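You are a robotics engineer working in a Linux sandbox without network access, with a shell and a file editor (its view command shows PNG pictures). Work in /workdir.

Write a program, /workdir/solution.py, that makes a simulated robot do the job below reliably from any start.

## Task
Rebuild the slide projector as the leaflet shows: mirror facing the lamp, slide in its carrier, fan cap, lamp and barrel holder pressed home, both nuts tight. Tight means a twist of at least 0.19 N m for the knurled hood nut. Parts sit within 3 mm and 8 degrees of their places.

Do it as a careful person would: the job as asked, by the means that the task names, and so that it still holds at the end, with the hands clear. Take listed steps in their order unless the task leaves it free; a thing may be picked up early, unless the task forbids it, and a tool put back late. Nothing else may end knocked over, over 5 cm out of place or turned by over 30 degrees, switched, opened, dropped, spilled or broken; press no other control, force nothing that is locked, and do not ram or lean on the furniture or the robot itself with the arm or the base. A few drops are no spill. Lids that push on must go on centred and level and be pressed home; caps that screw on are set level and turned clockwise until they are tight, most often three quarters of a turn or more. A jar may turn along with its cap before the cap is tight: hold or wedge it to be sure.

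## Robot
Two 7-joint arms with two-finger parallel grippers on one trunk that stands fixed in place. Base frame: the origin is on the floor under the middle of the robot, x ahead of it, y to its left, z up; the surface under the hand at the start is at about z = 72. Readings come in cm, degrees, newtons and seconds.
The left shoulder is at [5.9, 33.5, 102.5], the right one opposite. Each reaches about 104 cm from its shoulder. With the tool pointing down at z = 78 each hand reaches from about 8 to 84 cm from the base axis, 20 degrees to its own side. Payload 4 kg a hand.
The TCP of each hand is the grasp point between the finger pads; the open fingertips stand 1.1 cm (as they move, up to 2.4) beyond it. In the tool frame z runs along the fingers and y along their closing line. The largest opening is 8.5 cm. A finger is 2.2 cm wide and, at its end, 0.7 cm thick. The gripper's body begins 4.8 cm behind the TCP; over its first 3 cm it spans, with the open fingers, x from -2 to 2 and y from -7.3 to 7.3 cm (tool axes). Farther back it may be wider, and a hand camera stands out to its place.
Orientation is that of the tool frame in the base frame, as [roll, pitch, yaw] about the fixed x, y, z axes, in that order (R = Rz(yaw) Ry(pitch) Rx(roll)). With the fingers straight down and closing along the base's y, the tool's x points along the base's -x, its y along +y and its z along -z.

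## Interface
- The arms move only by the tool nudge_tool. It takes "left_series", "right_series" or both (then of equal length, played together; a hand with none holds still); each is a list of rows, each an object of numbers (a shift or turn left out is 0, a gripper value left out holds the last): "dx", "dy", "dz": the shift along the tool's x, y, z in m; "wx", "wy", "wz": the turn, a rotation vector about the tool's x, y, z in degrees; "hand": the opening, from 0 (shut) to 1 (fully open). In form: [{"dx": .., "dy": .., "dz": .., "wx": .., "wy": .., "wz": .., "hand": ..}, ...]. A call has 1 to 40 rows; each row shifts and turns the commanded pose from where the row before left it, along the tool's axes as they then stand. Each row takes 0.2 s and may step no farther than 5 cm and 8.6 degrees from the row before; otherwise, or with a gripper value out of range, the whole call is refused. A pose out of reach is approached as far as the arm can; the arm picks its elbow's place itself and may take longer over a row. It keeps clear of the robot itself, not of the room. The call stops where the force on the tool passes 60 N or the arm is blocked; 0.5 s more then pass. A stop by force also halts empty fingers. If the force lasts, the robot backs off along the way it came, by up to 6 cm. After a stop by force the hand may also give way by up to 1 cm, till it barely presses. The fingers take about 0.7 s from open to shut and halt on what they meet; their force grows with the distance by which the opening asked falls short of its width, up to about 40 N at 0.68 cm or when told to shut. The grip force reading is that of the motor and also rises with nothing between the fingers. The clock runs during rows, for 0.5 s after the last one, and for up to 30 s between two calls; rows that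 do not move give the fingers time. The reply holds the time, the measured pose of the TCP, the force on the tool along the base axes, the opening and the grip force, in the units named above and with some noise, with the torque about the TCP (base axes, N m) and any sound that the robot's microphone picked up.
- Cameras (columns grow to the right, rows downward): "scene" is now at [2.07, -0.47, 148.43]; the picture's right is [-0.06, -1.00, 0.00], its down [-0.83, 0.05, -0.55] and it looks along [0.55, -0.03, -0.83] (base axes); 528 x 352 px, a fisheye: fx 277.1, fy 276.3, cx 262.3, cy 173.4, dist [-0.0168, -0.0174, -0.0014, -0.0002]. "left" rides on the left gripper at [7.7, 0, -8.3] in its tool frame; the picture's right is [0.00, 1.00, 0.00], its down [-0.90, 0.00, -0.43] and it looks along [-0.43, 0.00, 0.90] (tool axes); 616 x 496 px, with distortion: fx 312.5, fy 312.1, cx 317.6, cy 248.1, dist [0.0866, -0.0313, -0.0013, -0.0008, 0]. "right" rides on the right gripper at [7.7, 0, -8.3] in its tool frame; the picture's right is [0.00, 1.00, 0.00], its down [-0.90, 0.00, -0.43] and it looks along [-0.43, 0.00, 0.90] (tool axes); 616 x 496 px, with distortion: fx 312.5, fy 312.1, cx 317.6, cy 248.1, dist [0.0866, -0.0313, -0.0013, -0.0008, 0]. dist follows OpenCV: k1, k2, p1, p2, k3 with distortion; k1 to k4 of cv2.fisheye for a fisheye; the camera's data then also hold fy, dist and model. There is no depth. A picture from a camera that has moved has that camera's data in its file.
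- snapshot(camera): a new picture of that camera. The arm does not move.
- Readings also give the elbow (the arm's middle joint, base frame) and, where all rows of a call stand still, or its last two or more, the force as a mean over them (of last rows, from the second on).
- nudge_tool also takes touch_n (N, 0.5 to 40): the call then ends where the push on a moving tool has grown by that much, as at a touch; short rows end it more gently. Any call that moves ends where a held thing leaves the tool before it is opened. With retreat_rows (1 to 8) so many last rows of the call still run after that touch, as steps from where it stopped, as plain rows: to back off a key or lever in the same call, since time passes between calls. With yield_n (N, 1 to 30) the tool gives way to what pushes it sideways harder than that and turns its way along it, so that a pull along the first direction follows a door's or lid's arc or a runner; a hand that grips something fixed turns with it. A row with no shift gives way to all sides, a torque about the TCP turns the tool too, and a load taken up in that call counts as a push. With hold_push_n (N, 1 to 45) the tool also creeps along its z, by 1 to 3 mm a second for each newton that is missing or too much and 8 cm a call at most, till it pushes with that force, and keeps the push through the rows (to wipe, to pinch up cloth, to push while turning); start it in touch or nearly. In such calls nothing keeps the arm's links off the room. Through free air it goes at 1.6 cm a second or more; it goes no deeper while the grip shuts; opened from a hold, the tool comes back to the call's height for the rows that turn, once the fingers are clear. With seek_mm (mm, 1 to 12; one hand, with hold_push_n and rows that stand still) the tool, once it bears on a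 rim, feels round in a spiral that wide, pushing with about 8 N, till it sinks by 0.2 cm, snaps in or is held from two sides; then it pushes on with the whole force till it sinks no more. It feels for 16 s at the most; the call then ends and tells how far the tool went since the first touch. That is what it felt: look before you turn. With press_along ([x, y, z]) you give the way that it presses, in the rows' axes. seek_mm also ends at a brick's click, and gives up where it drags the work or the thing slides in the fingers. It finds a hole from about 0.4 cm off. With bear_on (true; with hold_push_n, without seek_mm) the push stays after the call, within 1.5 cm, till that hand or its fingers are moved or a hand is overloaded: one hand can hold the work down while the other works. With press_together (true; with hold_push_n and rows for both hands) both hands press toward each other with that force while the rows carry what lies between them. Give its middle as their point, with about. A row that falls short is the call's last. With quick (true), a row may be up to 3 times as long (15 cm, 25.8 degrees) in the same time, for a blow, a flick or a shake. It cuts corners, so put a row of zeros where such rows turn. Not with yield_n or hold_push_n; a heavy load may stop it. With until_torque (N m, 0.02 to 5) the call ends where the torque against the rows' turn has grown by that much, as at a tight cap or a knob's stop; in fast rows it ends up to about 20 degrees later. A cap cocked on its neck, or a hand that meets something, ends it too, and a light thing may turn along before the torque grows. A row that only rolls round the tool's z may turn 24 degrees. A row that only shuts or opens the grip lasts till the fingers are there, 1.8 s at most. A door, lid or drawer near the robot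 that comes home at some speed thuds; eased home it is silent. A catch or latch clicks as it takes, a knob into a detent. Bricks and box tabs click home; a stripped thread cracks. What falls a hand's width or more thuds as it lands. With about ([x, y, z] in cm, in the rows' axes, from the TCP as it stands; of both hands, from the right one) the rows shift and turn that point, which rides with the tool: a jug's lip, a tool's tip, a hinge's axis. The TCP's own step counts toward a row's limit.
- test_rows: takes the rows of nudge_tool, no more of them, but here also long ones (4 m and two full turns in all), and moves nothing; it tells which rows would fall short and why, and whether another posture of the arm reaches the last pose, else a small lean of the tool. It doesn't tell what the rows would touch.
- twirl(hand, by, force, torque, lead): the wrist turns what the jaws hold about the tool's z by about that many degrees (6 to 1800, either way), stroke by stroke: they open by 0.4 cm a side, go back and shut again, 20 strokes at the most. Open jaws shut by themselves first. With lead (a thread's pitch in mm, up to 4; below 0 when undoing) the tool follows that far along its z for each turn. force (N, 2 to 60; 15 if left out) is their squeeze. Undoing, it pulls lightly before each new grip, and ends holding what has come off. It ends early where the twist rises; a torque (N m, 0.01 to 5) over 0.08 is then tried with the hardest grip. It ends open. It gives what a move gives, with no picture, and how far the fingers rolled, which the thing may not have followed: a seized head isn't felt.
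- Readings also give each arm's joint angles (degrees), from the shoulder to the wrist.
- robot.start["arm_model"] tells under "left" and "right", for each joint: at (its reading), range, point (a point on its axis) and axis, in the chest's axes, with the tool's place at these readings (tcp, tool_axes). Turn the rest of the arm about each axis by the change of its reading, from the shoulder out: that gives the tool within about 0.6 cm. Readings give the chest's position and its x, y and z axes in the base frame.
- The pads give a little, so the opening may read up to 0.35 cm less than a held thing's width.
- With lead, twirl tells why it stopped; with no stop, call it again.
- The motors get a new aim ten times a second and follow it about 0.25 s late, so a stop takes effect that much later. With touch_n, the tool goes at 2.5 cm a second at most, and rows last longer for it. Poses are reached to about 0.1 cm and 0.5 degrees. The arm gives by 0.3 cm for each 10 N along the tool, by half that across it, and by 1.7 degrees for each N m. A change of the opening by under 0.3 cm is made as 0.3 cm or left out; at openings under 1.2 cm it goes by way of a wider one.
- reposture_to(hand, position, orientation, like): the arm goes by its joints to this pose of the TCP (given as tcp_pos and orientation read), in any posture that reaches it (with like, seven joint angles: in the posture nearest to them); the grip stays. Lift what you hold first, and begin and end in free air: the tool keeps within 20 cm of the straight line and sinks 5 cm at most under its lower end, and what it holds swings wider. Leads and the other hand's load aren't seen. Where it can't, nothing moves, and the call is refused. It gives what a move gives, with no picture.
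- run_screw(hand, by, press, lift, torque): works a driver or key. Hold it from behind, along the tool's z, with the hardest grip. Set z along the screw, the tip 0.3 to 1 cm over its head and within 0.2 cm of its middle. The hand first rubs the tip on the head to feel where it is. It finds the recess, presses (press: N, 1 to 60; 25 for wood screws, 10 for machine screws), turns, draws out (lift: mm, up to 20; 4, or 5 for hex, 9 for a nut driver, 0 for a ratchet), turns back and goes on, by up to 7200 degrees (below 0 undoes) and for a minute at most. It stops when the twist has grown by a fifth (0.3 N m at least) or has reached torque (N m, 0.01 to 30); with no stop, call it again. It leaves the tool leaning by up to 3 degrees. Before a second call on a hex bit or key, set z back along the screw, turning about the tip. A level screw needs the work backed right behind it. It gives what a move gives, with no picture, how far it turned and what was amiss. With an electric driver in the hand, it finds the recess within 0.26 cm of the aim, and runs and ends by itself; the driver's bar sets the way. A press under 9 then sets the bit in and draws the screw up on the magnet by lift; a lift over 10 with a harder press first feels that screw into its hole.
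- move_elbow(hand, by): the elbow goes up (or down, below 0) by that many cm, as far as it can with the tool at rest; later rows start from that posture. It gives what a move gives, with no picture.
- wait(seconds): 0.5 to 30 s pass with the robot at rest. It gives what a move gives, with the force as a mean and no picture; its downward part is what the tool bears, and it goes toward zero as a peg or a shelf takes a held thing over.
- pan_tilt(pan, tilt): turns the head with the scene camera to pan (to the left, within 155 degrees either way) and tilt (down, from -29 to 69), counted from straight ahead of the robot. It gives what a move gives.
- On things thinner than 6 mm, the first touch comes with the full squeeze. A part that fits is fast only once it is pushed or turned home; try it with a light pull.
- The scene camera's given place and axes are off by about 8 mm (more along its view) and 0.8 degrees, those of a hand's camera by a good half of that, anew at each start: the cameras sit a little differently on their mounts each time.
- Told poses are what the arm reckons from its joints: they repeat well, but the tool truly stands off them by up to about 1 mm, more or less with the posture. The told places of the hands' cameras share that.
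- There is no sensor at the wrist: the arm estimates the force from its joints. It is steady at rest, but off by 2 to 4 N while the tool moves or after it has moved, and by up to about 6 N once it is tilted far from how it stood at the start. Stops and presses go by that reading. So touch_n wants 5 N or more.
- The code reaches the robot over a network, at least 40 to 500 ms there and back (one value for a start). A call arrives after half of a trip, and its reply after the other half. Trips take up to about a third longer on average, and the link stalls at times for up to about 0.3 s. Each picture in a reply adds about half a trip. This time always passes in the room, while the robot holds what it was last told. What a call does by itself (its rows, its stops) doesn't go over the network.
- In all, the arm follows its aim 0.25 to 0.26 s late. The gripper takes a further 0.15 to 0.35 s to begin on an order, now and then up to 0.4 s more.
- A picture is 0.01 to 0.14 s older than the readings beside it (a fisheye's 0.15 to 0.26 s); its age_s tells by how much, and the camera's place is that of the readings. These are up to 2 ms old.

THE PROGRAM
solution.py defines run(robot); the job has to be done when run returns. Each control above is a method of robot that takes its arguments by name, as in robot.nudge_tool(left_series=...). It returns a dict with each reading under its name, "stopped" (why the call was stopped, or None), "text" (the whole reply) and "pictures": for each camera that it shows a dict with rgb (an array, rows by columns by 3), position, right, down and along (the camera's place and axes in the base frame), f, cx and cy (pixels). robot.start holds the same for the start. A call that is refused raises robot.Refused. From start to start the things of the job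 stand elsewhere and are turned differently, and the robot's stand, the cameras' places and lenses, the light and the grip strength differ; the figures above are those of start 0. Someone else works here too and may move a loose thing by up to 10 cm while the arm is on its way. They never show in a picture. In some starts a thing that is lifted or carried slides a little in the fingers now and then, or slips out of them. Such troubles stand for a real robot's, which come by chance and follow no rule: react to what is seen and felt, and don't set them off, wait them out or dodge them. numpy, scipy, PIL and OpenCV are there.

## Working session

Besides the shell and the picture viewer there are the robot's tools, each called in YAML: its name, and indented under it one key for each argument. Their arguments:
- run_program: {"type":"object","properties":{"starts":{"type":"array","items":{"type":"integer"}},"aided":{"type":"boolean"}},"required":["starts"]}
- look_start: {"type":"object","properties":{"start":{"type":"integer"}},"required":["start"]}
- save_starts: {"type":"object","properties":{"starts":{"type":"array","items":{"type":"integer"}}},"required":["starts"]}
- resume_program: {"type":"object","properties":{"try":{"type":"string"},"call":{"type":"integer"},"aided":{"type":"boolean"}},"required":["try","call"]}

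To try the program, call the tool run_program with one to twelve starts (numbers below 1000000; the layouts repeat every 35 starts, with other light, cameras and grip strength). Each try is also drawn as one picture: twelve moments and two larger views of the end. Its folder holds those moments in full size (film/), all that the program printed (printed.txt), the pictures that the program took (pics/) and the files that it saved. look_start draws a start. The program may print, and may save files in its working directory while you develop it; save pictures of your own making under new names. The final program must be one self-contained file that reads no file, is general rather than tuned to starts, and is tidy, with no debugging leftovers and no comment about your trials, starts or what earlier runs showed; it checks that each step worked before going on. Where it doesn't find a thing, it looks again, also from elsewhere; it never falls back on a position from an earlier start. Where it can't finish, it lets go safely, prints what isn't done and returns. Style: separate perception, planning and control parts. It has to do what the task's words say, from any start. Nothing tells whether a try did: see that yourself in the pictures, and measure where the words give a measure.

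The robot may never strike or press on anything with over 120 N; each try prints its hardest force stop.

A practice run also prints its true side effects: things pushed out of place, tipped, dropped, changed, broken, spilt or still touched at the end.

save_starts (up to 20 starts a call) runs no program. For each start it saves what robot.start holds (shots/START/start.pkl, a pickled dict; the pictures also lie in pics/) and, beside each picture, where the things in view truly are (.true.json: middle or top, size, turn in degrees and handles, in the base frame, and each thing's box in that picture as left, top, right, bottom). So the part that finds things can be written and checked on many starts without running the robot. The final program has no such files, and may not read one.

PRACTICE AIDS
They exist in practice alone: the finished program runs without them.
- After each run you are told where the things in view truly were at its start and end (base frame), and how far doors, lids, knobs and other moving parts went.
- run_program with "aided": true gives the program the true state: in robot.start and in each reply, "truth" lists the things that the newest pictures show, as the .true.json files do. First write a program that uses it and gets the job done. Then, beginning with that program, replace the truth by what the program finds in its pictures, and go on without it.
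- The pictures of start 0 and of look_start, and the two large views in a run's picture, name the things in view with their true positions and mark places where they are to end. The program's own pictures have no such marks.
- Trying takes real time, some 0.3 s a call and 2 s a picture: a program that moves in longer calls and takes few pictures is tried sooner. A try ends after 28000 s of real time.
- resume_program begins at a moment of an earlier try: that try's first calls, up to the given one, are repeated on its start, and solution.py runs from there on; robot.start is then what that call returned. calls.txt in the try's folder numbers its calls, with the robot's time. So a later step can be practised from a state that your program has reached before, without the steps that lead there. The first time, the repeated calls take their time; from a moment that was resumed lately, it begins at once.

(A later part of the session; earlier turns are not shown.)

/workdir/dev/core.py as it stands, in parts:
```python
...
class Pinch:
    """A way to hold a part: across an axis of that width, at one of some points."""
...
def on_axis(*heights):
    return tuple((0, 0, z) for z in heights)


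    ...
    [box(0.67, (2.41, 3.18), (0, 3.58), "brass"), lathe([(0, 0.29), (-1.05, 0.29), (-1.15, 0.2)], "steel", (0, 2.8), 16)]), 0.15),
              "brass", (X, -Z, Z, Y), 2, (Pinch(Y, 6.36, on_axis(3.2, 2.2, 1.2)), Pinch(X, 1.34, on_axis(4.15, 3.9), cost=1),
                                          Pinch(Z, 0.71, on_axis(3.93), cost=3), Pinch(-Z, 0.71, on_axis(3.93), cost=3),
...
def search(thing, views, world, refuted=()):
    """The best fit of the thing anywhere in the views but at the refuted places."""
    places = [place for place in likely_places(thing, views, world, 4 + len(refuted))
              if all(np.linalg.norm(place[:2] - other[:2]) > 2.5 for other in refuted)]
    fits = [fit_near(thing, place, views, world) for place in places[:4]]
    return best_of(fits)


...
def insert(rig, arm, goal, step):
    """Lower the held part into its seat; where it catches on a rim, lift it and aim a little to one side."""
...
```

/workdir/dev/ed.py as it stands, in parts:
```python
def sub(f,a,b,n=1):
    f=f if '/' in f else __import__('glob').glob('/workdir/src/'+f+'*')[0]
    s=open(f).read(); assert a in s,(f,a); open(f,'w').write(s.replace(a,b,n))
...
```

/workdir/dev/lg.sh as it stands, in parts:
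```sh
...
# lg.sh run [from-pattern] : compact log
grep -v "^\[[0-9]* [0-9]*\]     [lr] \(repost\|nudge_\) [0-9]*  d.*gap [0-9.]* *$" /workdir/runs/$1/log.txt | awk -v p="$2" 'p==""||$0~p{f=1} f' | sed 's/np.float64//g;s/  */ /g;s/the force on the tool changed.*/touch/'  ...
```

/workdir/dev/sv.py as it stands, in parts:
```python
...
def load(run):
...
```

View /workdir/dev/m.png

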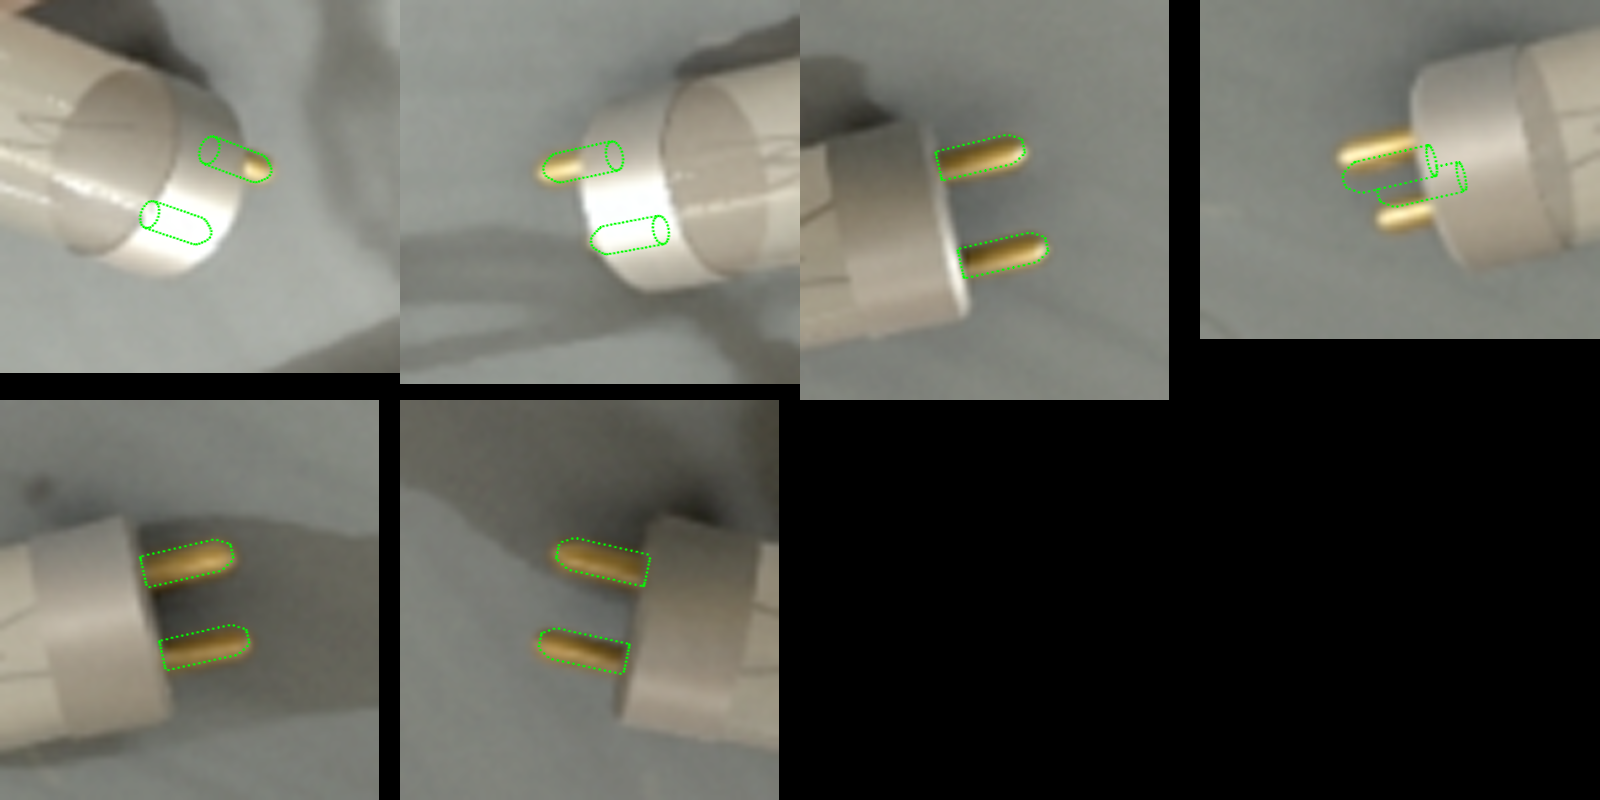

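```bash
cd /workdir; awk '/== barrel holder/{f=1} f' runs/024_start11/log.txt | sed 's/np.float64//g;s/  */ /g;s/the force on the tool changed.*/touch/' | grep -v "nudge_ [0-9]* d.*gap 8.5" | cut -c1-210 | head -90
```

```text
[588 1491] == barrel holder real 884
[592 1499] r repost 0 d [ 0.03 -2.44 -0.32] miss [-0.01 0.02 0.01 -0.2 0.1 0.22] F [-2.8 -0.4 0.7] gap 8.5 
[594 1500] refine [591, 594] sup 0.85 seen 1447 col 0.56 ft 1.0 m 0.86 [-0.05 0.06 0.23 -2.39 1.78 -0.01]
[594 1500] near sup 0.85 seen 1427 col 0.56 ft 1.0 m 0.86 [ 74.25 -31.36 73.3 -62.92 82.05 55.09]
[594 1500] located barrel holder [ 74.25 -31.36 73.3 -62.92 82.05 55.09] off goal [ 20.12 -10.35 -5.48] 98.5 true-fit [-0.05 0.05 0.01]
[594 1500] plan False ('right', (3.9), (6.36), 'lean 7 cam +0.1 hd 75', 'lean 15 cam +0.3 hd 180')
[594 1500] - grasp
[595 1512] r repost 0 d [-0.04 2.57 -1.87] miss [-0.01 -0.04 -0.01 0.07 0.18 0.08] F [-1. 2.5 0.5] gap 8.5 
[597 1512] refine [597] sup 0.78 seen 819 col 0.50 ft 1.0 m 0.72 [-0.02 0.04 -0.02 0.23 -0. 0.07]
[598 1514] r nudge_ 1 d [0.01 0. 0.01] miss [-0.01 -0.04 -0. 0.07 0.18 0.08] F [-1. 2.5 0.4] gap 7.64 
[599 1516] r nudge_ 4 {'touch_n': 12} d [-0.03 0.05 -4.87] miss [-0.01 -0.02 -0.06 -0.16 0.18 0.01] F [-1.8 -0.7 0.7] gap 7.64 
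[600 1518] r nudge_ 5 {'touch_n': 7} d [ 0.01 0.01 -0.94] miss [-0. -0.01 0.2 -0.23 -0.1 -0.03] F [-2.7 -0.9 2.9] gap 7.64 
[601 1520] r nudge_ 1 d [-0.05 0.02 -0.2 ] miss [-0.05 0.01 0. -0.16 0.18 -0.09] F [-0.3 -0.1 1.1] gap 6.4 
[602 1522] r nudge_ 4 d [0.04 0.01 6.09] miss [-0.01 0.02 0.09 -0.16 0.18 -0.09] F [-1.1 1.8 -1.7] gap 6.4 
[604 1522] hand v604 sup 0.78 seen 1007 col 0.35 ft 1.0 m 0.62 [ 0.01 0. 0.01 0.07 0.02 -0.07] true-fit [-0. 0.1 -0.02]
[604 1522] - set_down
[605 1525] r nudge_ 4 d [ 0. 0.03 13.08] miss [0. 0.03 0.08 0. 0. 0. ] F [-1.3 0.2 1.3] gap 6.4 
[606 1529] r repost 0 d [-36.04 29.71 -0.08] miss [-0.02 0.01 0. -0.14 0.12 -0.29] F [-0.8 1.3 -1.5] gap 6.4 
[607 1530] r nudge_ 4 d [ 0. -0.02 -15.47] miss [-0.02 -0.01 -0.01 -0.04 0.02 0.18] F [-1. -0.1 0.3] gap 6.4 
[609 1531] hand v609 sup 0.78 seen 1002 col 0.29 ft 1.0 m 0.58 [ 0.02 -0.01 0.02 -0.05 0.03 0.01] true-fit [-0.08 -0. 0.01]
[610 1534] r nudge_ 3 {'touch_n': 12} d [-0.01 -0.06 -3.2 ] miss [-0.03 -0.06 0.02 -0. 0.05 0.17] F [-0.2 -0.6 -0.3] gap 6.4 
[611 1535] r nudge_ 5 {'touch_n': 7} d [ 0. 0.08 -0.69] miss [-0.03 0.02 0.43 -0. 0.05 0.17] F [0.3 0.1 0.6] gap 6.4 touch
[611 1535] part in base frame [ -8.36 -14.45 0.8 69.33 -69.17 69.3 ]
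[611 1535] - let_go
[612 1537] r nudge_ 1 d [ 0. 0.01 -0.01] miss [ 0. 0.01 -0.01 0. 0. 0. ] F [ 0.4 0.6 -0.1] gap 7.1 
[613 1538] r nudge_ 4 d [ 0.04 -0.04 6.01] miss [ 0.04 -0.03 0. 0. 0. 0. ] F [1.1 0.5 0.2] gap 7.1 
[613 1538] == barrel holder real 907
[618 1548] r repost 0 d [-0.07 2.54 -0.34] miss [-0. 0.01 -0.02 0.2 0.1 0.18] F [-2.5 -0.8 1.8] gap 8.5 
[620 1549] refine [617, 620] sup 0.85 seen 1465 col 0.44 ft 1.0 m 0.77 [ 0.02 0. -0.1 -0.5 -0.54 0.09]
[620 1549] near sup 0.86 seen 1458 col 0.44 ft 1.0 m 0.78 [ 40.06 0.03 72.7 127.45 -0.27 -126.36]
[620 1549] located barrel holder [ 40.06 0.03 72.69 127.15 0.28 -127.15] off goal [-16.04 19.52 -5.89] 120.0 true-fit [-0.09 0.08 0.01]
[620 1549] plan True ('right', (7.7), (6.36), 'lean 30 cam +0.5 hd 0', 'lean 60 cam -0.9 hd -90')
[620 1549] - grasp
[621 1559] r repost 0 d [-1.68 -2.52 -2.01] miss [ 0.04 -0.02 0.05 0.09 0. -0.01] F [-3.4 -0.9 0.6] gap 8.5 
[623 1560] refine [623] sup 0.88 seen 792 col 0.54 ft 1.0 m 0.86 [ 0.03 0.05 0.06 0.44 -0.24 -0.02]
[624 1561] r nudge_ 1 d [0. 0. 0.] miss [ 0.05 -0.02 0.04 0.09 0. -0.01] F [-3.5 -1.1 0.6] gap 7.64 
[625 1564] r nudge_ 4 {'touch_n': 12} d [-0.07 0.04 -4.82] miss [-0.05 -0.03 -0.03 0.09 0. 0.12] F [-1.7 -0.3 2.5] gap 7.64 
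[626 1566] r nudge_ 5 {'touch_n': 7} d [ 0.03 0.02 -1.18] miss [-0.02 -0.01 -0.01 0.09 0. 0.02] F [-1.8 -0.8 2.3] gap 7.64 
[627 1567] r nudge_ 1 d [-0.02 -0.02 0. ] miss [-0.04 -0.03 -0.01 0.09 0. 0.12] F [-1.7 -0.7 2.1] gap 6.4 
[628 1569] r nudge_ 3 d [0.07 0.02 4.03] miss [ 0.03 -0.01 0.02 0.09 0. 0.02] F [-2.1 -0.4 0.4] gap 6.4 
[630 1569] hand v630 sup 0.80 seen 1019 col 0.30 ft 1.0 m 0.61 [ 0.02 0.01 0.01 -0.08 -0.02 0.12] true-fit [-0.03 0.03 -0.01]
[630 1569] - insert
[631 1571] r nudge_ 3 d [-0.02 -0.02 8.69] miss [-0.02 -0.02 -0.01 0. 0. -0.1 ] F [-0.7 -1.3 -0.5] gap 6.4 
[632 1573] r repost 0 d [ 1.46 -5.47 -1.86] miss [-10.52 17.01 -1.87 -68.23 -58.7 64.7 ] F [-1.1 -0.4 0.9] gap 4.56 the held thing left the tool; the commanded pose is now the heard=thud
[632 1573] !! SETBACK the right arm stopped on its way
[632 1573] - clear_hand
[633 1575] r nudge_ 1 d [-0.05 0.08 0.01] miss [-0.05 0.08 0.01 0. 0. 0. ] F [-1.2 -0.8 1.4] gap 7.14 
[634 1576] r nudge_ 3 d [-0.04 0.03 4.03] miss [-0.09 0.11 0.04 0.09 -0.01 0.04] F [-0.2 0.4 1.7] gap 7.14 
[634 1576] == barrel holder real 924
[639 1588] r repost 0 d [ 0.09 2.37 -0.34] miss [-0. -0.02 0.04 -0.2 0. -0.1 ] F [-2.4 1. -0.1] gap 8.5 
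[641 1589] refine [638, 641] sup 0.24 seen 1537 col -0.37 ft 1.0 m 0.03 [ 0.28 0.27 -0.09 -1.37 1.97 -2.26]
[641 1589] near sup 0.77 seen 1549 col 0.45 ft 1.0 m 0.71 [ 42.81 -5.19 72.75 -120.74 13.6 119.85]
[641 1589] located barrel holder [ 42.81 -5.19 72.74 -120.37 13.77 120.37] off goal [-13.25 14.67 -5.84] 112.7 true-fit [-0.08 0.03 -0.04]
[641 1589] plan True ('right', (7.5), (6.36), 'lean 30 cam +0.5 hd -13', 'lean 60 cam -0.9 hd -90')
[641 1589] - grasp
[642 1599] r repost 0 d [-0.24 -1.23 -2.14] miss [-0.03 -0.01 -0.01 -0.12 0.23 0.16] F [-0.9 -1.5 0.1] gap 8.5 
[644 1600] refine [644] sup 0.87 seen 795 col 0.50 ft 1.0 m 0.81 [-0.03 -0. 0. 0.62 -0.17 -0.19]
[645 1601] r nudge_ 1 d [0. 0. 0.] miss [-0.03 -0.01 -0.02 -0.12 0.23 0.16] F [-1. -1.4 0.1] gap 7.6 
[646 1604] r nudge_ 4 {'touch_n': 12} d [-0.03 0.07 -4.77] miss [-0.03 0.05 0.01 -0.12 0.23 0.35] F [-4.7 -1.1 1.9] gap 7.6 
[647 1605] r nudge_ 5 {'touch_n': 7} d [ 0.04 -0.05 -1.23] miss [ 0.01 0. -0.02 -0.04 0.21 -0.1 ] F [-2.1 -1.1 1.7] gap 7.6 
[648 1607] r nudge_ 1 d [-0.02 -0.02 0. ] miss [-0.01 -0.02 -0.02 -0.04 0.21 -0.1 ] F [-1.9 -1.4 1.8] gap 6.4 
[649 1608] r nudge_ 3 d [ 0.03 -0.03 4. ] miss [ 0.02 -0.05 -0.02 0.02 0.1 -0.05] F [-2.9 0. 0.4] gap 6.4 
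[651 1609] hand v651 sup 0.84 seen 1018 col 0.39 ft 1.0 m 0.71 [-0.01 -0. -0. 0.1 -0.05 -0.03] true-fit [-0.03 -0.02 -0.06]
[651 1609] - insert
[652 1611] r nudge_ 3 d [-0.02 -0.05 8.74] miss [-0.02 -0.05 0.02 0.02 0.1 -0. ] F [-1.7 0.5 0.7] gap 6.4 
[653 1615] r repost 0 d [-4.49 -3.76 -4.79] miss [-13.69 14.14 -4.77 -56.37 -15.27 27.28] F [-1.7 -0.1 1.4] gap 3.94 the held thing left the tool; the commanded pose is now the 
[653 1615] !! SETBACK the right arm stopped on its way
[653 1615] - clear_hand
[654 1617] r nudge_ 1 d [0.01 0.03 0.01] miss [ 0.01 0.03 0.01 0.09 0.05 -0. ] F [-1.2 -0.8 0.2] gap 7.14 
[655 1618] r nudge_ 3 d [-0.04 -0.03 4.04] miss [-0.03 0. 0.05 0.14 -0.04 -0.1 ] F [-2.5 -2. -0.4] gap 7.14 
[655 1618] == barrel holder real 942
[660 1626] r repost 0 d [-1.23 2.14 0.32] miss [ 0.03 0.03 0.04 0.01 -0.22 -0.01] F [-0.6 -0.6 0.9] gap 8.5 
[662 1626] refine [659, 662] sup 0.07 seen 1448 col -0.88 ft 0.9 m 0.00 [-0.17 0.48 -0.42 -0.6 0.78 0.52]
[662 1626] near sup 0.74 seen 1316 col 0.48 ft 1.0 m 0.69 [ 39.06 -7.27 76.35 -175.43 -38.65 -0.6 ]
[662 1626] located barrel holder [ 39.06 -7.26 76.35 -175.78 -38.73 -0. ] off goal [-15.47 12.24 -3.8 ] 179.9 true-fit [ 0.04 0.06 -0.08]
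[662 1626] plan False ('left', (10.7), (6.36), 'lean 30 cam -0.5 hd -155', 'lean 60 cam +0.9 hd 90')
[662 1626] - grasp
[663 1633] r repost 0 d [ 0.57 -41.12 18.62] miss [-0.04 -0.02 0.02 0.1 -0.1 0.1 ] F [ 0. 0.1 -0.3] gap 8.5 
[664 1638] l repost 0 d [ 2.05 -57.77 -0.1 ] miss [ 0.01 -0.02 -0.1 0.24 0.11 -0.1 ] F [ 0.1 -2.3 -1.2] gap 5.69 
[665 1640] l nudge_ 6 d [ 0. -0.02 -20.95] miss [ 0.01 -0.04 0. 0.16 0.07 -0.05] F [ 1.3 -0.9 -0.8] gap 5.69 
[667 1641] refine [667] sup 0.68 seen 1011 col 0.39 ft 1.0 m 0.57 [-0.01 0.03 -0.03 -0.2 -0.12 -0.67]
[668 1643] l nudge_ 1 d [0.01 0. 0. ] miss [ 0.02 -0. 0.01 0.12 0.16 -0.05] F [ 1.3 -1.2 -0.7] gap 7.57 
[669 1645] l nudge_ 4 {'touch_n': 12} d [ 0.01 0.07 -4.88] miss [ 0.04 0.03 -0.03 0.12 0.16 0.23] F [ 1.1 -1.7 1.1] gap 7.57 
[670 1647] l nudge_ 5 {'touch_n': 7} d [ 0.03 -0.01 -1.19] miss [ 0.07 0.02 -0.02 0.24 0.11 0.18] F [ 1. -1.1 -1.4] gap 7.57 
[671 1649] l nudge_ 1 d [ 0.01 -0.01 0. ] miss [ 0.08 0.01 -0.02 0.2 0.2 0.18] F [ 0.9 -1.1 -1.4] gap 6.4 
[672 1650] l nudge_ 3 d [0.04 0.03 4.04] miss [0.12 0.04 0.02 0.04 0.13 0.08] F [ 1.5 -0.5 -2.4] gap 6.4 
[674 1651] hand v674 sup 0.70 seen 1110 col 0.44 ft 1.0 m 0.62 [-0.04 0. -0.04 0.07 0.05 -0.21] true-fit [-0.07 0.02 -0.06]
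[674 1651] - set_down
[675 1653] l nudge_ 1 d [0.09 0.06 3.98] miss [ 0.09 0.06 -0.02 0. -0. 0.1 ] F [-0.1 -2.6 -1.9] gap 6.4 
[675 1653] !! SETBACK the robot refused a move (it found no way there; nothing moved)
```

```bash
cd /workdir; cat > dev/drops.py <<'E'
import glob,re,sys,collections
tot=collections.Counter()
for f in sorted(sum((glob.glob(f'/workdir/runs/{p}*/log.txt') for p in sys.argv[1:]),[])):
    kind=plan=None;lost=False
    for l in open(f):
        m=re.search(r'== (.*) real',l)
        if m: kind=m[1]
        if ' plan ' in l: plan=re.sub(r'np.float64|\'','',l.split(' plan ')[1].strip());lost=False;tot[kind]+=1
        if not lost and ('left the tool' in l or 'not in the fingers' in l):
            lost=True;print(f.split('/')[3],l.split(']')[0][1:],kind,plan,'|',' '.join(l.split(']')[1].split()[:3]))
print(tot)
E
python3 dev/drops.py 021 022 023 024
```

```text
021_start3 95 198 fan cap True (left, (1.5), (1.6), lean 0 cam +0.0 hd -75, lean 0 cam +0.0 hd -30) | !! SETBACK the
022_start2 140 272 lamp True (right, (10.6), (2.3), lean 30 cam -0.5 hd -171, lean 60 cam +0.9 hd 90) | !! SETBACK the
022_start3 65 162 fan wheel True (left, (2.4), (1.6), lean 0 cam -0.0 hd -78, lean 0 cam -0.0 hd 0) | l repost 0
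022_start5 61 151 fan wheel True (right, (1.2), (1.6), lean 0 cam -0.0 hd -5, lean 0 cam -0.0 hd 0) | !! SETBACK the
022_start5 561 1392 lens barrel True (right, (3.1), (3.95), lean 5 cam +0.1 hd -175, lean 0 cam +0.0 hd -90) | r nudge_ 4
022_start9 176 393 lamp False (right, (2.7), (2.3), lean 15 cam +0.3 hd 40, lean 15 cam +0.3 hd 0) | !! SETBACK the
023_start13 64 156 fan wheel True (right, (1.5), (1.6), lean 0 cam +0.0 hd 45, lean 0 cam -0.0 hd 0) | r repost 0
023_start15 438 1201 hood nut True (right, (2.0), (2.4), lean 0 cam +0.0 hd -179, lean 0 cam -0.0 hd 60) | r repost 0
023_start15 779 2080 barrel holder True (right, (6.7), (6.36), lean 45 cam +0.7 hd -87, lean 45 cam -0.7 hd -90) | r repost 0
023_start7 490 1178 hood nut False (right, (3.5), (2.4), lean 15 cam +0.3 hd 90, lean 26 cam -0.4 hd -90) | r repost 0
024_start11 632 1573 barrel holder True (right, (7.7), (6.36), lean 30 cam +0.5 hd 0, lean 60 cam -0.9 hd -90) | r repost 0
024_start11 653 1615 barrel holder True (right, (7.5), (6.36), lean 30 cam +0.5 hd -13, lean 60 cam -0.9 hd -90) | r repost 0
024_start11 677 1662 barrel holder False (left, (10.7), (6.36), lean 30 cam -0.5 hd -155, lean 60 cam +0.9 hd 90) | l repost 0
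024_start20 597 1209 hood True (left, (0.6), (5.6), lean 0 cam -0.0 hd 1, lean 0 cam +0.0 hd -0) | l nudge_ 3
024_start20 850 2091 barrel holder True (right, (7.1), (6.36), lean 45 cam +0.7 hd -145, lean 45 cam -0.7 hd -90) | !! SETBACK the
024_start21 59 141 fan wheel True (left, (2.9), (1.6), lean 0 cam -0.0 hd -9, lean 0 cam -0.0 hd 0) | l nudge_ 3
Counter({'hood nut': 73, 'lamp': 68, 'barrel holder': 50, 'fan cap': 45, 'fan wheel': 43, 'hood': 29, 'slide carrier': 29, 'slide': 29, 'lens barrel': 29, 'mirror': 27, 'brass-framed lens': 27, 'green heat filter': 27, 'steel-framed lens': 27})
```

```bash
cd /workdir; F='s/np.float64//g;s/  */ /g;s/the force on the tool changed.*/touch/'; awk '/== barrel holder/{f=1} f' runs/024_start20/log.txt | sed "$F" | grep -v "nudge_ [0-9]* d.*gap 8.5" | cut -c1-200 | awk -F'[[ ]' '$2>=836 && $2<=853'; echo; awk '/== barrel holder/{f=1} f' runs/023_start15/log.txt | sed "$F" | cut -c1-200 | awk -F'[[ ]' '$2>=772 && $2<=780'; echo;  awk '/== barrel holder/{f=1} f' runs/024_start11/log.txt | sed "$F" | cut -c1-200 | awk -F'[[ ]' '$2>=675 && $2<=678'; for f in runs/02[1-4]*/log.txt; do awk -v r=$(echo $f | cut -d/ -f2) '/== barrel holder/{f=1} f&&/ plan /{gsub(/np.float64|\x27/,"");print r,$0}' $f; done | cut -c1-150
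```

```text
[836 2056] == barrel holder real 1167
[837 2060] r repost 0 d [-11.72 -25.02 -5.55] miss [ 0.02 -0.02 0.07 0. 0.1 -0.2 ] F [ 1.6 -1.3 0. ] gap 8.5 
[840 2066] r repost 0 d [-2.47 2.5 0.12] miss [ 0.03 0. 0.04 0.1 -0.2 -0.27] F [ 0.7 0.1 -1.1] gap 8.5 
[842 2067] refine [839, 842] sup 0.83 seen 1502 col 0.42 ft 1.0 m 0.73 [-0.03 0.03 -0.1 0.46 -0.36 0.17]
[842 2067] near sup 0.84 seen 1500 col 0.42 ft 1.0 m 0.74 [ 41.09 -39.67 72.67 -27.24 86.93 27.35]
[842 2067] located barrel holder [ 41.09 -39.67 72.67 -27.3 86.96 27.3 ] off goal [-12.17 -24.4 -5.92] 102.3 true-fit [ 0.02 -0.02 0.03]
[842 2067] plan True ('right', (7.1), (6.36), 'lean 45 cam +0.7 hd -145', 'lean 45 cam -0.7 hd -90')
[842 2067] - grasp
[843 2079] r repost 0 d [ 1.66 -1.28 -0.03] miss [ 0.01 -0.03 -0.03 0.29 -0.04 0.03] F [ 1.9 -1.3 -1.7] gap 8.5 
[846 2082] refine [846] sup 0.79 seen 807 col 0.51 ft 1.0 m 0.74 [ 0.01 0.02 0.02 0.38 0.09 -0.06]
[847 2084] r nudge_ 1 d [-0.01 -0.02 0.02] miss [-0.06 -0.05 0.03 -0.06 -0.04 0.01] F [ 2.1 -1.5 -1.1] gap 7.6 
[848 2086] r nudge_ 4 {'touch_n': 12} d [ 0.12 0.04 -4.84] miss [ 0.04 -0.02 -0.03 -0.06 -0.04 0.07] F [ 1.5 -2.8 -1.5] gap 7.6 
[849 2088] r nudge_ 5 {'touch_n': 7} d [ 0.01 0.02 -1.2 ] miss [ 0.05 -0. -0.03 -0.06 -0.04 0.07] F [ 2.3 -1.8 -1.2] gap 7.6 
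[850 2091] r nudge_ 1 d [0.13 0.03 0.42] miss [ 0.18 0.03 0.39 0.17 -0.25 0.2 ] F [ 3.8 -0.4 8.4] gap 0.0 
[850 2091] !! SETBACK the barrel holder is not in the fingers
[850 2091] - clear_hand
[851 2093] r nudge_ 1 d [0.01 0.02 0.02] miss [ 0.01 0.02 0.02 0.06 0.04 -0.07] F [ 1.4 -2. -1.3] gap 7.06 
[852 2095] r nudge_ 3 d [-0.16 -0.06 3.62] miss [-0.15 -0.04 -0.36 0.06 0.04 0.03] F [ 2. -1.2 -1.2] gap 7.06 
[852 2095] == barrel holder real 1180

[772 2063] r nudge_ 4 {'touch_n': 12} d [-0.05 0.1 -4.87] miss [-0.03 0.01 -0.05 0.01 -0.14 0.11] F [0.6 3.4 0.6] gap 7.6 
[773 2066] r nudge_ 5 {'touch_n': 7} d [ 0. -0.01 -1.16] miss [-0.03 0. -0.01 0.01 -0.14 0.11] F [ 0.8 4.1 -0.2] gap 7.6 
[774 2068] r nudge_ 1 d [0.01 0.01 0.03] miss [-0.02 0.01 0.02 0.01 -0.14 0.11] F [ 0.9 3.8 -0.2] gap 6.4 
[775 2070] r nudge_ 3 d [-0.02 0. 3.97] miss [-0.04 0.01 -0.01 0.1 -0.07 0.04] F [ 0.6 4.7 -1.9] gap 6.4 
[777 2071] hand v777 sup 0.75 seen 930 col 0.33 ft 1.0 m 0.59 [ 0.05 0.01 0.05 -0.4 -0.58 -0.03] true-fit [-0.01 -0.02 -0. ]
[777 2071] - insert
[778 2074] r nudge_ 3 d [ 0. -0.05 9.22] miss [ 0. -0.05 0.01 -0. 0.07 -0.07] F [ 1.2 3.5 -1.2] gap 6.4 
[779 2080] r repost 0 d [ 0.74 -14.73 -3.01] miss [ -2.5 8.84 -3. -29.68 -3.48 13.97] F [ 1. 1. -0.5] gap 3.64 the held thing left the tool; the commanded pose is now the 
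[779 2080] !! SETBACK the right arm stopped on its way
[779 2080] - clear_hand
[780 2083] r nudge_ 1 d [-0.08 0.11 -0.02] miss [-0.08 0.11 -0.02 -0. -0.4 -0. ] F [-0.2 2. -0.4] gap 7.13 

[675 1653] l nudge_ 1 d [0.09 0.06 3.98] miss [ 0.09 0.06 -0.02 0. -0. 0.1 ] F [-0.1 -2.6 -1.9] gap 6.4 
[675 1653] !! SETBACK the robot refused a move (it found no way there; nothing moved)
[676 1659] l repost 0 d [ 0.79 10.24 -1.51] miss [-0.03 0.03 0.04 -0.04 -0.02 -0.02] F [ 0.3 -2.2 -3.3] gap 6.4 
[677 1662] l repost 0 d [-1.75 1.79 0.63] miss [ 2.87 0.19 -0.9 -14.19 40.24 -44.32] F [-1.7 -1.9 -1.8] gap 2.03 the held thing left the tool; the commanded pose is now the 
[677 1662] !! SETBACK the left arm stopped on its way
[677 1662] - clear_hand
[678 1664] l nudge_ 1 d [0.05 0. 0.05] miss [0.05 0. 0.05 0. 0. 0. ] F [-0.3 -2.6 -2.6] gap 7.1 
021_start8 [614 1458]  plan False (right, (7.2), (0.71), lean 13 cam +0.2 hd 59, lean 0 cam +0.0 hd -90)
021_start8 [640 1506]  plan True (right, (7.9), (6.36), lean 30 cam +0.5 hd 0, lean 60 cam -0.9 hd -90)
021_start8 [668 1552]  plan False (right, (2.4), (6.36), lean 0 cam -0.0 hd -175, lean 0 cam -0.0 hd -0)
021_start8 [697 1606]  plan True (right, (7.8), (6.36), lean 30 cam +0.5 hd 0, lean 60 cam -0.9 hd -90)
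022_start1 [692 1723]  plan False (right, (2.2), (6.36), lean 0 cam -0.0 hd -4, lean 0 cam +0.0 hd -0)
022_start1 [718 1765]  plan True (right, (6.8), (6.36), lean 30 cam +0.5 hd -180, lean 60 cam -0.9 hd -90)
022_start10 [601 1634]  plan False (right, (4.4), (6.36), lean 3 cam -0.0 hd -44, lean 15 cam +0.3 hd 0)
022_start10 [627 1684]  plan True (right, (7.1), (6.36), lean 30 cam +0.5 hd 180, lean 60 cam -0.9 hd -90)
022_start2 [760 1685]  plan False (right, (2.9), (6.36), lean 3 cam +0.1 hd 115, lean 15 cam -0.3 hd 180)
022_start2 [787 1726]  plan True (right, (7.0), (6.36), lean 30 cam +0.5 hd 180, lean 60 cam -0.9 hd -90)
022_start5 [610 1467]  plan True (right, (6.8), (6.36), lean 30 cam +0.5 hd -24, lean 60 cam -0.9 hd -90)
022_start6 [665 1542]  plan True (right, (7.1), (6.36), lean 30 cam +0.5 hd -112, lean 60 cam -0.9 hd -90)
022_start9 [676 1583]  plan False (right, (6.6), (0.71), lean 15 cam +0.3 hd 15, lean 15 cam +0.3 hd -90)
022_start9 [702 1633]  plan True (right, (6.9), (6.36), lean 30 cam +0.5 hd 180, lean 60 cam -0.9 hd -90)
023_start12 [591 1507]  plan True (right, (7.0), (6.36), lean 30 cam +0.5 hd -37, lean 60 cam -0.9 hd -90)
023_start13 [653 1587]  plan False (right, (5.4), (0.71), lean 11 cam +0.2 hd 92, lean 0 cam +0.0 hd -90)
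023_start13 [679 1639]  plan True (right, (6.7), (6.36), lean 30 cam +0.5 hd -180, lean 60 cam -0.9 hd -90)
023_start14 [628 1650]  plan True (right, (6.6), (6.36), lean 30 cam +0.5 hd 123, lean 60 cam -0.9 hd -90)
023_start15 [640 1820]  plan True (right, (0.2), (6.36), lean 0 cam -0.0 hd 81, lean 0 cam -0.0 hd 90)
023_start15 [765 2046]  plan True (right, (6.7), (6.36), lean 45 cam +0.7 hd -87, lean 45 cam -0.7 hd -90)
023_start15 [794 2109]  plan True (right, (6.9), (6.36), lean 45 cam +0.7 hd -75, lean 45 cam -0.7 hd -90)
023_start16 [595 1469]  plan True (right, (8.7), (6.36), lean 45 cam +0.7 hd -109, lean 45 cam -0.7 hd -90)
023_start3 [791 1689]  plan False (left, (4.1), (6.36), lean 15 cam +0.3 hd -83, lean 15 cam +0.3 hd 180)
023_start3 [818 1739]  plan True (right, (7.3), (6.36), lean 30 cam +0.5 hd -180, lean 60 cam -0.9 hd -90)
023_start4 [729 1648]  plan False (right, (8.5), (0.71), lean 14 cam +0.2 hd 19, lean 30 cam +0.5 hd 90)
023_start4 [755 1697]  plan True (right, (6.7), (6.36), lean 30 cam +0.5 hd -180, lean 60 cam -0.9 hd -90)
023_start7 [713 1790]  plan True (right, (9.4), (6.36), lean 30 cam +0.5 hd 18, lean 60 cam -0.9 hd -90)
023_start8 [626 1454]  plan False (right, (7.4), (0.71), lean 13 cam +0.2 hd 59, lean 0 cam -0.0 hd -90)
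023_start8 [652 1500]  plan True (right, (7.7), (6.36), lean 30 cam +0.5 hd -0, lean 60 cam -0.9 hd -90)
024_start11 [594 1500]  plan False (right, (3.9), (6.36), lean 7 cam +0.1 hd 75, lean 15 cam +0.3 hd 180)
024_start11 [620 1549]  plan True (right, (7.7), (6.36), lean 30 cam +0.5 hd 0, lean 60 cam -0.9 hd -90)
024_start11 [641 1589]  plan True (right, (7.5), (6.36), lean 30 cam +0.5 hd -13, lean 60 cam -0.9 hd -90)
024_start11 [662 1626]  plan False (left, (10.7), (6.36), lean 30 cam -0.5 hd -155, lean 60 cam +0.9 hd 90)
024_start11 [692 1686]  plan False (left, (2.6), (6.36), lean 0 cam +0.0 hd 0, lean 0 cam -0.0 hd -0)
024_start11 [716 1720]  plan True (right, (8.3), (6.36), lean 30 cam +0.5 hd 1, lean 60 cam -0.9 hd -90)
024_start17 [603 1576]  plan False (right, (2.4), (6.36), lean 0 cam -0.0 hd 10, lean 0 cam -0.0 hd -0)
024_start17 [629 1620]  plan True (right, (7.8), (6.36), lean 30 cam +0.5 hd 0, lean 60 cam -0.9 hd -90)
024_start18 [600 1480]  plan True (right, (6.5), (6.36), lean 45 cam +0.7 hd 92, lean 45 cam -0.7 hd -90)
024_start19 [603 1447]  plan False (right, (2.0), (6.36), lean 0 cam +0.0 hd -46, lean 0 cam +0.0 hd -0)
024_start19 [629 1484]  plan True (right, (6.8), (6.36), lean 30 cam +0.5 hd -180, lean 60 cam -0.9 hd -90)
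024_start20 [842 2067]  plan True (right, (7.1), (6.36), lean 45 cam +0.7 hd -145, lean 45 cam -0.7 hd -90)
024_start20 [867 2122]  plan True (right, (7.9), (6.36), lean 30 cam -0.5 hd 37, lean 60 cam +0.9 hd 90)
024_start21 [684 1503]  plan False (right, (5.4), (0.71), lean 5 cam -0.1 hd 17, lean 15 cam -0.3 hd 90)
024_start21 [710 1539]  plan True (right, (7.7), (6.36), lean 30 cam +0.5 hd 0, lean 60 cam -0.9 hd -90)
024_start22 [570 1435]  plan True (right, (7.2), (6.36), lean 45 cam +0.7 hd -51, lean 45 cam -0.7 hd -90)
024_start23 [639 1528]  plan True (right, (7.6), (6.36), lean 30 cam +0.5 hd 32, lean 60 cam -0.9 hd -90)
024_start24 [654 1516]  plan False (right, (4.5), (6.36), lean 0 cam +0.0 hd -41, lean 0 cam +0.0 hd 180)
024_start24 [684 1574]  plan True (right, (7.8), (6.36), lean 30 cam +0.5 hd -0, lean 60 cam -0.9 hd -90)
024_start25 [657 1828]  plan False (right, (3.4), (6.36), lean 15 cam +0.3 hd 12, lean 15 cam +0.3 hd 180)
024_start25 [683 1890]  plan True (right, (7.6), (6.36), lean 30 cam +0.5 hd 0, lean 60 cam -0.9 hd -90)
```

```bash
cd /workdir; grep "located barrel holder" runs/024_start20/log.txt | cut -c1-150; ls runs/024_start11/state* | tr '\n' ' '; echo; awk '/hand v/' runs/024_start11/log.txt | sed 's/  */ /g' | awk -F'[][]' '{split($4,a," "); if (a[1]^2+a[2]^2+a[3]^2>0.04) print}' | cut -c1-160; grep -n "^6[2-3][0-9]" runs/024_start11/calls.txt | cut -c1-250 | sed -n 9,14p
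```

```text
[842 2067]  located barrel holder [ 41.09 -39.67  72.67 -27.3   86.96  27.3 ] off goal [-12.17 -24.4   -5.92] 102.3 true-fit [ 0.02 -0.02  0.03]
[867 2122]  located barrel holder [ 37.34 -31.3   72.7  -28.67  86.65  28.67] off goal [-15.94 -15.99  -5.89] 101.6 true-fit [-0.    0.06  0.  ]
[907 2202]  located barrel holder [ 54.58 -14.4   77.06  -0.    -0.   -90.01] off goal [0.01 0.05 0.03] 0.1 true-fit [-0.08 -0.   -0.03]
runs/024_start11/state116.pkl runs/024_start11/state125.pkl runs/024_start11/state156.pkl runs/024_start11/state198.pkl runs/024_start11/state205.pkl runs/024_start11/state236.pkl runs/024_start11/state247.pkl runs/024_start11/state277.pkl runs/024_start11/state284.pkl runs/024_start11/state315.pkl runs/024_start11/state322.pkl runs/024_start11/state353.pkl runs/024_start11/state360.pkl runs/024_start11/state390.pkl runs/024_start11/state397.pkl runs/024_start11/state433.pkl runs/024_start11/state440.pkl runs/024_start11/state45.pkl runs/024_start11/state474.pkl runs/024_start11/state481.pkl runs/024_start11/state508.pkl runs/024_start11/state517.pkl runs/024_start11/state547.pkl runs/024_start11/state554.pkl runs/024_start11/state581.pkl runs/024_start11/state588.pkl runs/024_start11/state613.pkl runs/024_start11/state634.pkl runs/024_start11/state655.pkl runs/024_start11/state679.pkl runs/024_start11/state709.pkl runs/024_start11/state73.pkl runs/024_start11/state752.pkl runs/024_start11/state80.pkl 
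[222 451] hand v222 sup 0.70 seen 790 col 0.66 ft 1.0 m 0.71 [ 0.06 0. 0.48 0.01 0.07 -0.01] true-fit [-0. -0.02 0.04]
628:628 1568.6 s nudge_tool
629:629 1569.4 s nudge_tool
630:630 1569.6 s snapshot
631:631 1571.3 s nudge_tool
632:632 1573.2 s reposture_to
633:633 1575.1 s nudge_tool
```

```bash
cd /workdir; cat dev/ed.py dev/build.sh; cp -r src dev/src_024; python3 - <<'E'
import sys;sys.path.insert(0,'dev')
from ed import *
sub('20','Pinch(Y, 6.36, on_axis(3.2, 2.2, 1.2))','Pinch(Y, 6.36, on_axis(2.2, 3.2, 1.2))')
E
dev/build.sh dev/dbg.py; echo "024_start11 613" > dev/resume.txt
```

```text
def sub(f,a,b,n=1):
    f=f if '/' in f else __import__('glob').glob('/workdir/src/'+f+'*')[0]
    s=open(f).read(); assert a in s,(f,a); open(f,'w').write(s.replace(a,b,n))
def between(f,a,b,new):
    f=f if '/' in f else __import__('glob').glob('/workdir/src/'+f+'*')[0]
    s=open(f).read();i=s.index(a);j=s.index(b,i) if b else len(s);open(f,'w').write(s[:i]+new+s[j:])
#!/bin/bash
# build.sh [extra files] -> solution.py ; always also dev/core.py (importable)
cd /workdir; cat src/*.py > dev/core.py; cat dev/core.py "$@" > solution.py
```

resume_program:
  try: "024_start11"
  call: 613
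  aided: true

```text
start 11: the program ran to its end; ended at 1710 s after 90 calls; force stops 0; side effects: none; picture: runs/025_start11/film.png
truly, at the start (base frame, cm): lamp mirror middle [53.6, 23.4, 75.7], turned -111.0 degrees; brass-framed lens middle [50.2, 14.7, 75.7], turned -111.0 degrees; green heat filter middle [54.7, 26.3, 75.7], turned -111.0 degrees; steel-framed lens middle [51.3, 17.6, 75.7], turned -111.0 degrees; fan wheel middle [67.0, -1.6, 73.2], turned 5.0 degrees; slide carrier middle [68.1, -21.1, 74.3], turned -92.0 degrees; colour slide middle [52.5, 20.5, 75.7], turned -111.0 degrees; lens barrel middle [78.5, -44.8, 74.2], turned -5.0 degrees; lamp hood middle [65.1, 21.5, 76.9], turned -90.0 degrees; fan cap middle [61.6, -33.4, 73.6], turned 33.0 degrees; projector lamp middle [66.4, -48.8, 73.2], turned 116.0 degrees; barrel holder middle [74.6, -29.8, 73.1], turned -105.0 degrees; knurled hood nut middle [36.9, -13.3, 72.7], turned 56.0 degrees; knurled hood nut middle [43.2, -9.0, 72.7], turned -32.0 degrees; projector base middle [54.3, -8.2, 77.9], turned -90.0 degrees; lens rack middle [52.5, 20.5, 73.3], turned -111.0 degrees
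truly, at the end (base frame, cm): lamp mirror middle [54.6, -2.1, 78.5], turned -90.0 degrees; brass-framed lens middle [54.5, -7.7, 78.5], turned -90.0 degrees; green heat filter middle [54.5, -9.9, 78.5], turned -90.0 degrees; steel-framed lens middle [54.5, -12.1, 78.5], turned -90.0 degrees; fan wheel middle [54.5, 1.8, 77.4], turned 45.0 degrees; slide carrier middle [54.5, -15.0, 77.3], turned -90.0 degrees; colour slide middle [54.6, -15.0, 78.5], turned -90.0 degrees; lens barrel middle [54.4, -20.0, 78.5], turned -90.0 degrees; lamp hood middle [54.5, -4.0, 79.9], turned -90.0 degrees; barrel holder middle [54.6, -19.4, 78.6], turned 90.0 degrees; knurled hood nut middle [51.1, 2.8, 83.6], turned -9.0 degrees; knurled hood nut middle [57.9, 2.8, 83.6], turned 154.0 degrees; lock bolt middle [49.0, 47.4, 74.8], turned -90.0 degrees; glass globe middle [51.2, -66.0, 78.8], turned -90.0 degrees; globe gasket middle [51.2, -56.2, 74.2], turned -90.0 degrees; lock lever middle [49.0, 37.4, 74.1], turned -90.0 degrees
Setback: the right arm stopped on its way.
Setback: the right arm stopped on its way.
The projector is rebuilt.
```

```bash
cd /workdir; F='s/np.float64//g;s/  */ /g;s/the force on the tool changed.*/touch/'; grep "plan\|left the\|hand v\|SETB\|located\| - " runs/025_start11/log.txt | sed "$F" | cut -c1-200
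```

```text
[620 1553] located barrel holder [ 40.07 0.01 72.73 -127.05 0.52 127.05] off goal [-16.03 19.52 -5.85] 119.6 true-fit [-0. 0.08 -0.03]
[620 1553] plan True ('right', (7.7), (6.36), 'lean 30 cam +0.5 hd -0', 'lean 60 cam -0.9 hd -90')
[620 1553] - grasp
[630 1574] hand v630 sup 0.78 seen 1017 col 0.21 ft 1.0 m 0.52 [-0.04 0. -0.03 0.02 -0.07 0.08] true-fit [-0.04 -0.01 0.03]
[630 1574] - insert
[632 1578] r repost 0 d [ 1.06 -5.8 -1.75] miss [ -9.81 16.75 -1.77 -69.61 -58.56 63.62] F [-2.5 -2.1 1.8] gap 3.86 the held thing left the tool; the commanded pose is now the heard=thud
[632 1578] !! SETBACK the right arm stopped on its way
[632 1578] - clear_hand
[641 1593] located barrel holder [ 41.77 -4.63 72.69 -123.97 6.96 123.97] off goal [-14.32 15.05 -5.88] 116.3 true-fit [-0.11 0.05 0.01]
[641 1593] plan True ('right', (7.9), (6.36), 'lean 30 cam +0.5 hd -6', 'lean 60 cam -0.9 hd -90')
[641 1593] - grasp
[651 1614] hand v651 sup 0.80 seen 1039 col 0.24 ft 1.0 m 0.56 [-0.03 0.01 -0.02 -0.18 -0.06 0.2 ] true-fit [-0. -0.04 0.03]
[651 1614] - insert
[653 1620] r repost 0 d [-3.76 -4.1 -4.76] miss [-13. 13.91 -4.77 -54.82 -15.26 28.11] F [-1.1 -0.7 -0.5] gap 2.61 the held thing left the tool; the commanded pose is now the 
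[653 1620] !! SETBACK the right arm stopped on its way
[653 1620] - clear_hand
[662 1631] located barrel holder [ 36.73 -12.98 72.59 -78.78 62.61 78.78] off goal [-18.15 8.05 -5.98] 90.7 true-fit [0.02 0.05 0.11]
[662 1631] plan True ('right', (7.4), (6.36), 'lean 45 cam +0.7 hd -77', 'lean 45 cam -0.7 hd -90')
[662 1631] - grasp
[672 1650] hand v672 sup 0.71 seen 962 col 0.29 ft 1.0 m 0.52 [ 0.06 -0. 0.05 -0.11 -0.07 -0.01] true-fit [ 0.01 -0.04 0.02]
[672 1650] - insert
[677 1661] hand v677 sup 0.72 seen 961 col 0.36 ft 1.0 m 0.58 [ 0.01 0. 0.01 -0.03 0.08 -0.05] true-fit [-0.02 -0.01 0.01]
[680 1664] hand v680 sup 0.68 seen 966 col 0.36 ft 1.0 m 0.55 [-0. 0.01 -0. -0.09 0.01 0.03] true-fit [0. 0.05 0.03]
[685 1674] - let_go
[687 1677] - press_home
[702 1704] located barrel holder [ 54.55 -19.42 77. 0. -0. 89.95] off goal [0.03 0.05 0.02] 0.1 true-fit [0.05 0.02 0.03]
```

```bash
cd /workdir; cp dev/src_024/20_shapes.py src/; cat > dev/nb.py <<'E'
import pickle,glob,numpy as np,collections,re
np.set_printoptions(suppress=True,linewidth=200,precision=1)
D=collections.defaultdict(dict)
own=('lamp mirror','brass-framed lens','green heat filter','steel-framed lens','fan wheel','slide carrier','colour slide','lens barrel','lamp hood','fan cap','projector lamp','barrel holder','knurled hood nut','projector base','lens rack')
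for d in sorted(glob.glob('/workdir/runs/02[1-4]*')):
    s=int(d.split('start')[1]);T=collections.defaultdict(list)
    for f in sorted(glob.glob(d+'/v*.pkl'),key=lambda f:int(re.findall(r'v(\d+)\.',f)[0]))[:40]:
        for t in pickle.load(open(f,'rb'))['truth'] or []: T[t['name']].append(t)
    if 'projector base' not in T: continue
    b=np.array(T['projector base'][0]['centre'])+(.2,0,0)
    for n,L in T.items():
        if n not in own:
            c=np.array(L[0]['centre']);D[n][s]=(-(c[1]-b[1]),c[0]-b[0],c[2]-72,L[0]['yaw'],*L[0]['size'])
for n,L in D.items():
    A=np.array(list(L.values()));m=np.median(A,0)
    print(n,len(L),m,{s:(np.array(v)-m)[:4].round(1).tolist() for s,v in L.items() if abs(np.array(v)-m)[:3].max()>.35})
E
python3 dev/nb.py
```

```text
glass globe 23 [ 57.7  -3.3   6.8 -90.    7.    7.   11.2] {}
lock cover screw 23 [-44.3   5.7   1.8 -90.    1.1   1.1   1.6] {16: [-4.9, 0.0, 0.0, 0.0]}
globe gasket 23 [ 47.9  -3.3   2.2 -90.    6.8   6.8   0.5] {22: [1.7, 2.8, 0.0, 3.0]}
lock lever 25 [-45.6  -5.5   2.1 -90.    3.5   1.8   2.3] {}
wire guard 21 [ 52.7   6.5   7.7 -90.   16.6   8.2  13. ] {}
projector parts board 25 [ 26.    6.5   1.4 -90.   16.   25.    2.8] {1: [1.7, 1.1, 0.0, 0.0], 2: [-0.5, 0.7, 0.0, -6.0], 3: [1.0, -0.8, 0.0, -4.0], 6: [-0.1, 0.7, 0.0, 1.0], 10: [-1.0, -2.1, 0.0, -1.0], 11: [3.6, 2.2, 0.0, -7.0], 13: [-1.0, 1.1, 0.0, -2.0], 14: [1.4, -2.3, 0.0, -3.0], 15: [0.0, 1.4, 0.0, -1.0], 18: [0.2, 1.6, 0.0, 0.0], 19: [-0.6, 1.4, 0.0, -2.0], 23: [0.2, 2.1, 0.0, -4.0]}
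lock bolt 24 [-55.6  -5.5   2.8 -90.    6.5   2.4   3.6] {}
projector leaflet 24 [  2.8  33.   13.3 -90.   42.   19.3  26.5] {1: [2.5, -1.2, 0.0, 0.0], 2: [5.9, -1.3, 0.0, 0.0], 4: [-0.1, 0.9, 0.0, 0.0], 6: [-1.4, -0.0, 0.0, -1.0], 8: [-7.7, -0.1, 0.0, 1.0], 9: [-0.0, 0.9, 0.0, 0.0], 10: [-5.6, -1.6, 0.0, -5.0], 5: [-1.9, 0.4, 0.0, -1.0], 11: [0.0, 0.9, 0.0, 0.0], 12: [1.3, 0.7, 0.0, 0.0], 14: [-0.7, -4.8, 0.0, 0.0], 15: [6.2, -0.2, 0.0, -1.0], 16: [4.5, -1.2, 0.0, 2.0], 7: [1.8, 0.2, 0.0, 0.0], 17: [1.5, -0.8, 0.0, 0.0], 18: [-0.1, 0.9, 0.0, 0.0], 20: [0.2, -1.2, 0.0, -1.0], 21: [-0.1, 0.9, 0.0, 0.0], 22: [0.0, 0.9, 0.0, 0.0], 23: [-0.0, 0.9, 0.0, 0.0], 24: [2.3, 0.0, 0.0, 3.0], 25: [-0.0, 0.9, 0.0, 0.0]}
post cap 17 [-44.8   0.    1.6 -90.    2.1   2.1   1.2] {}
lever cap 2 [-50.2   0.    1.6 -90.    1.6   1.6   1.2] {}
lock parts board 5 [-50.8   0.    0.9 -90.   18.   16.4   1.8] {}
relock plunger 1 [-56.2   0.    2.1 -90.    1.4   1.3   2.2] {}
```

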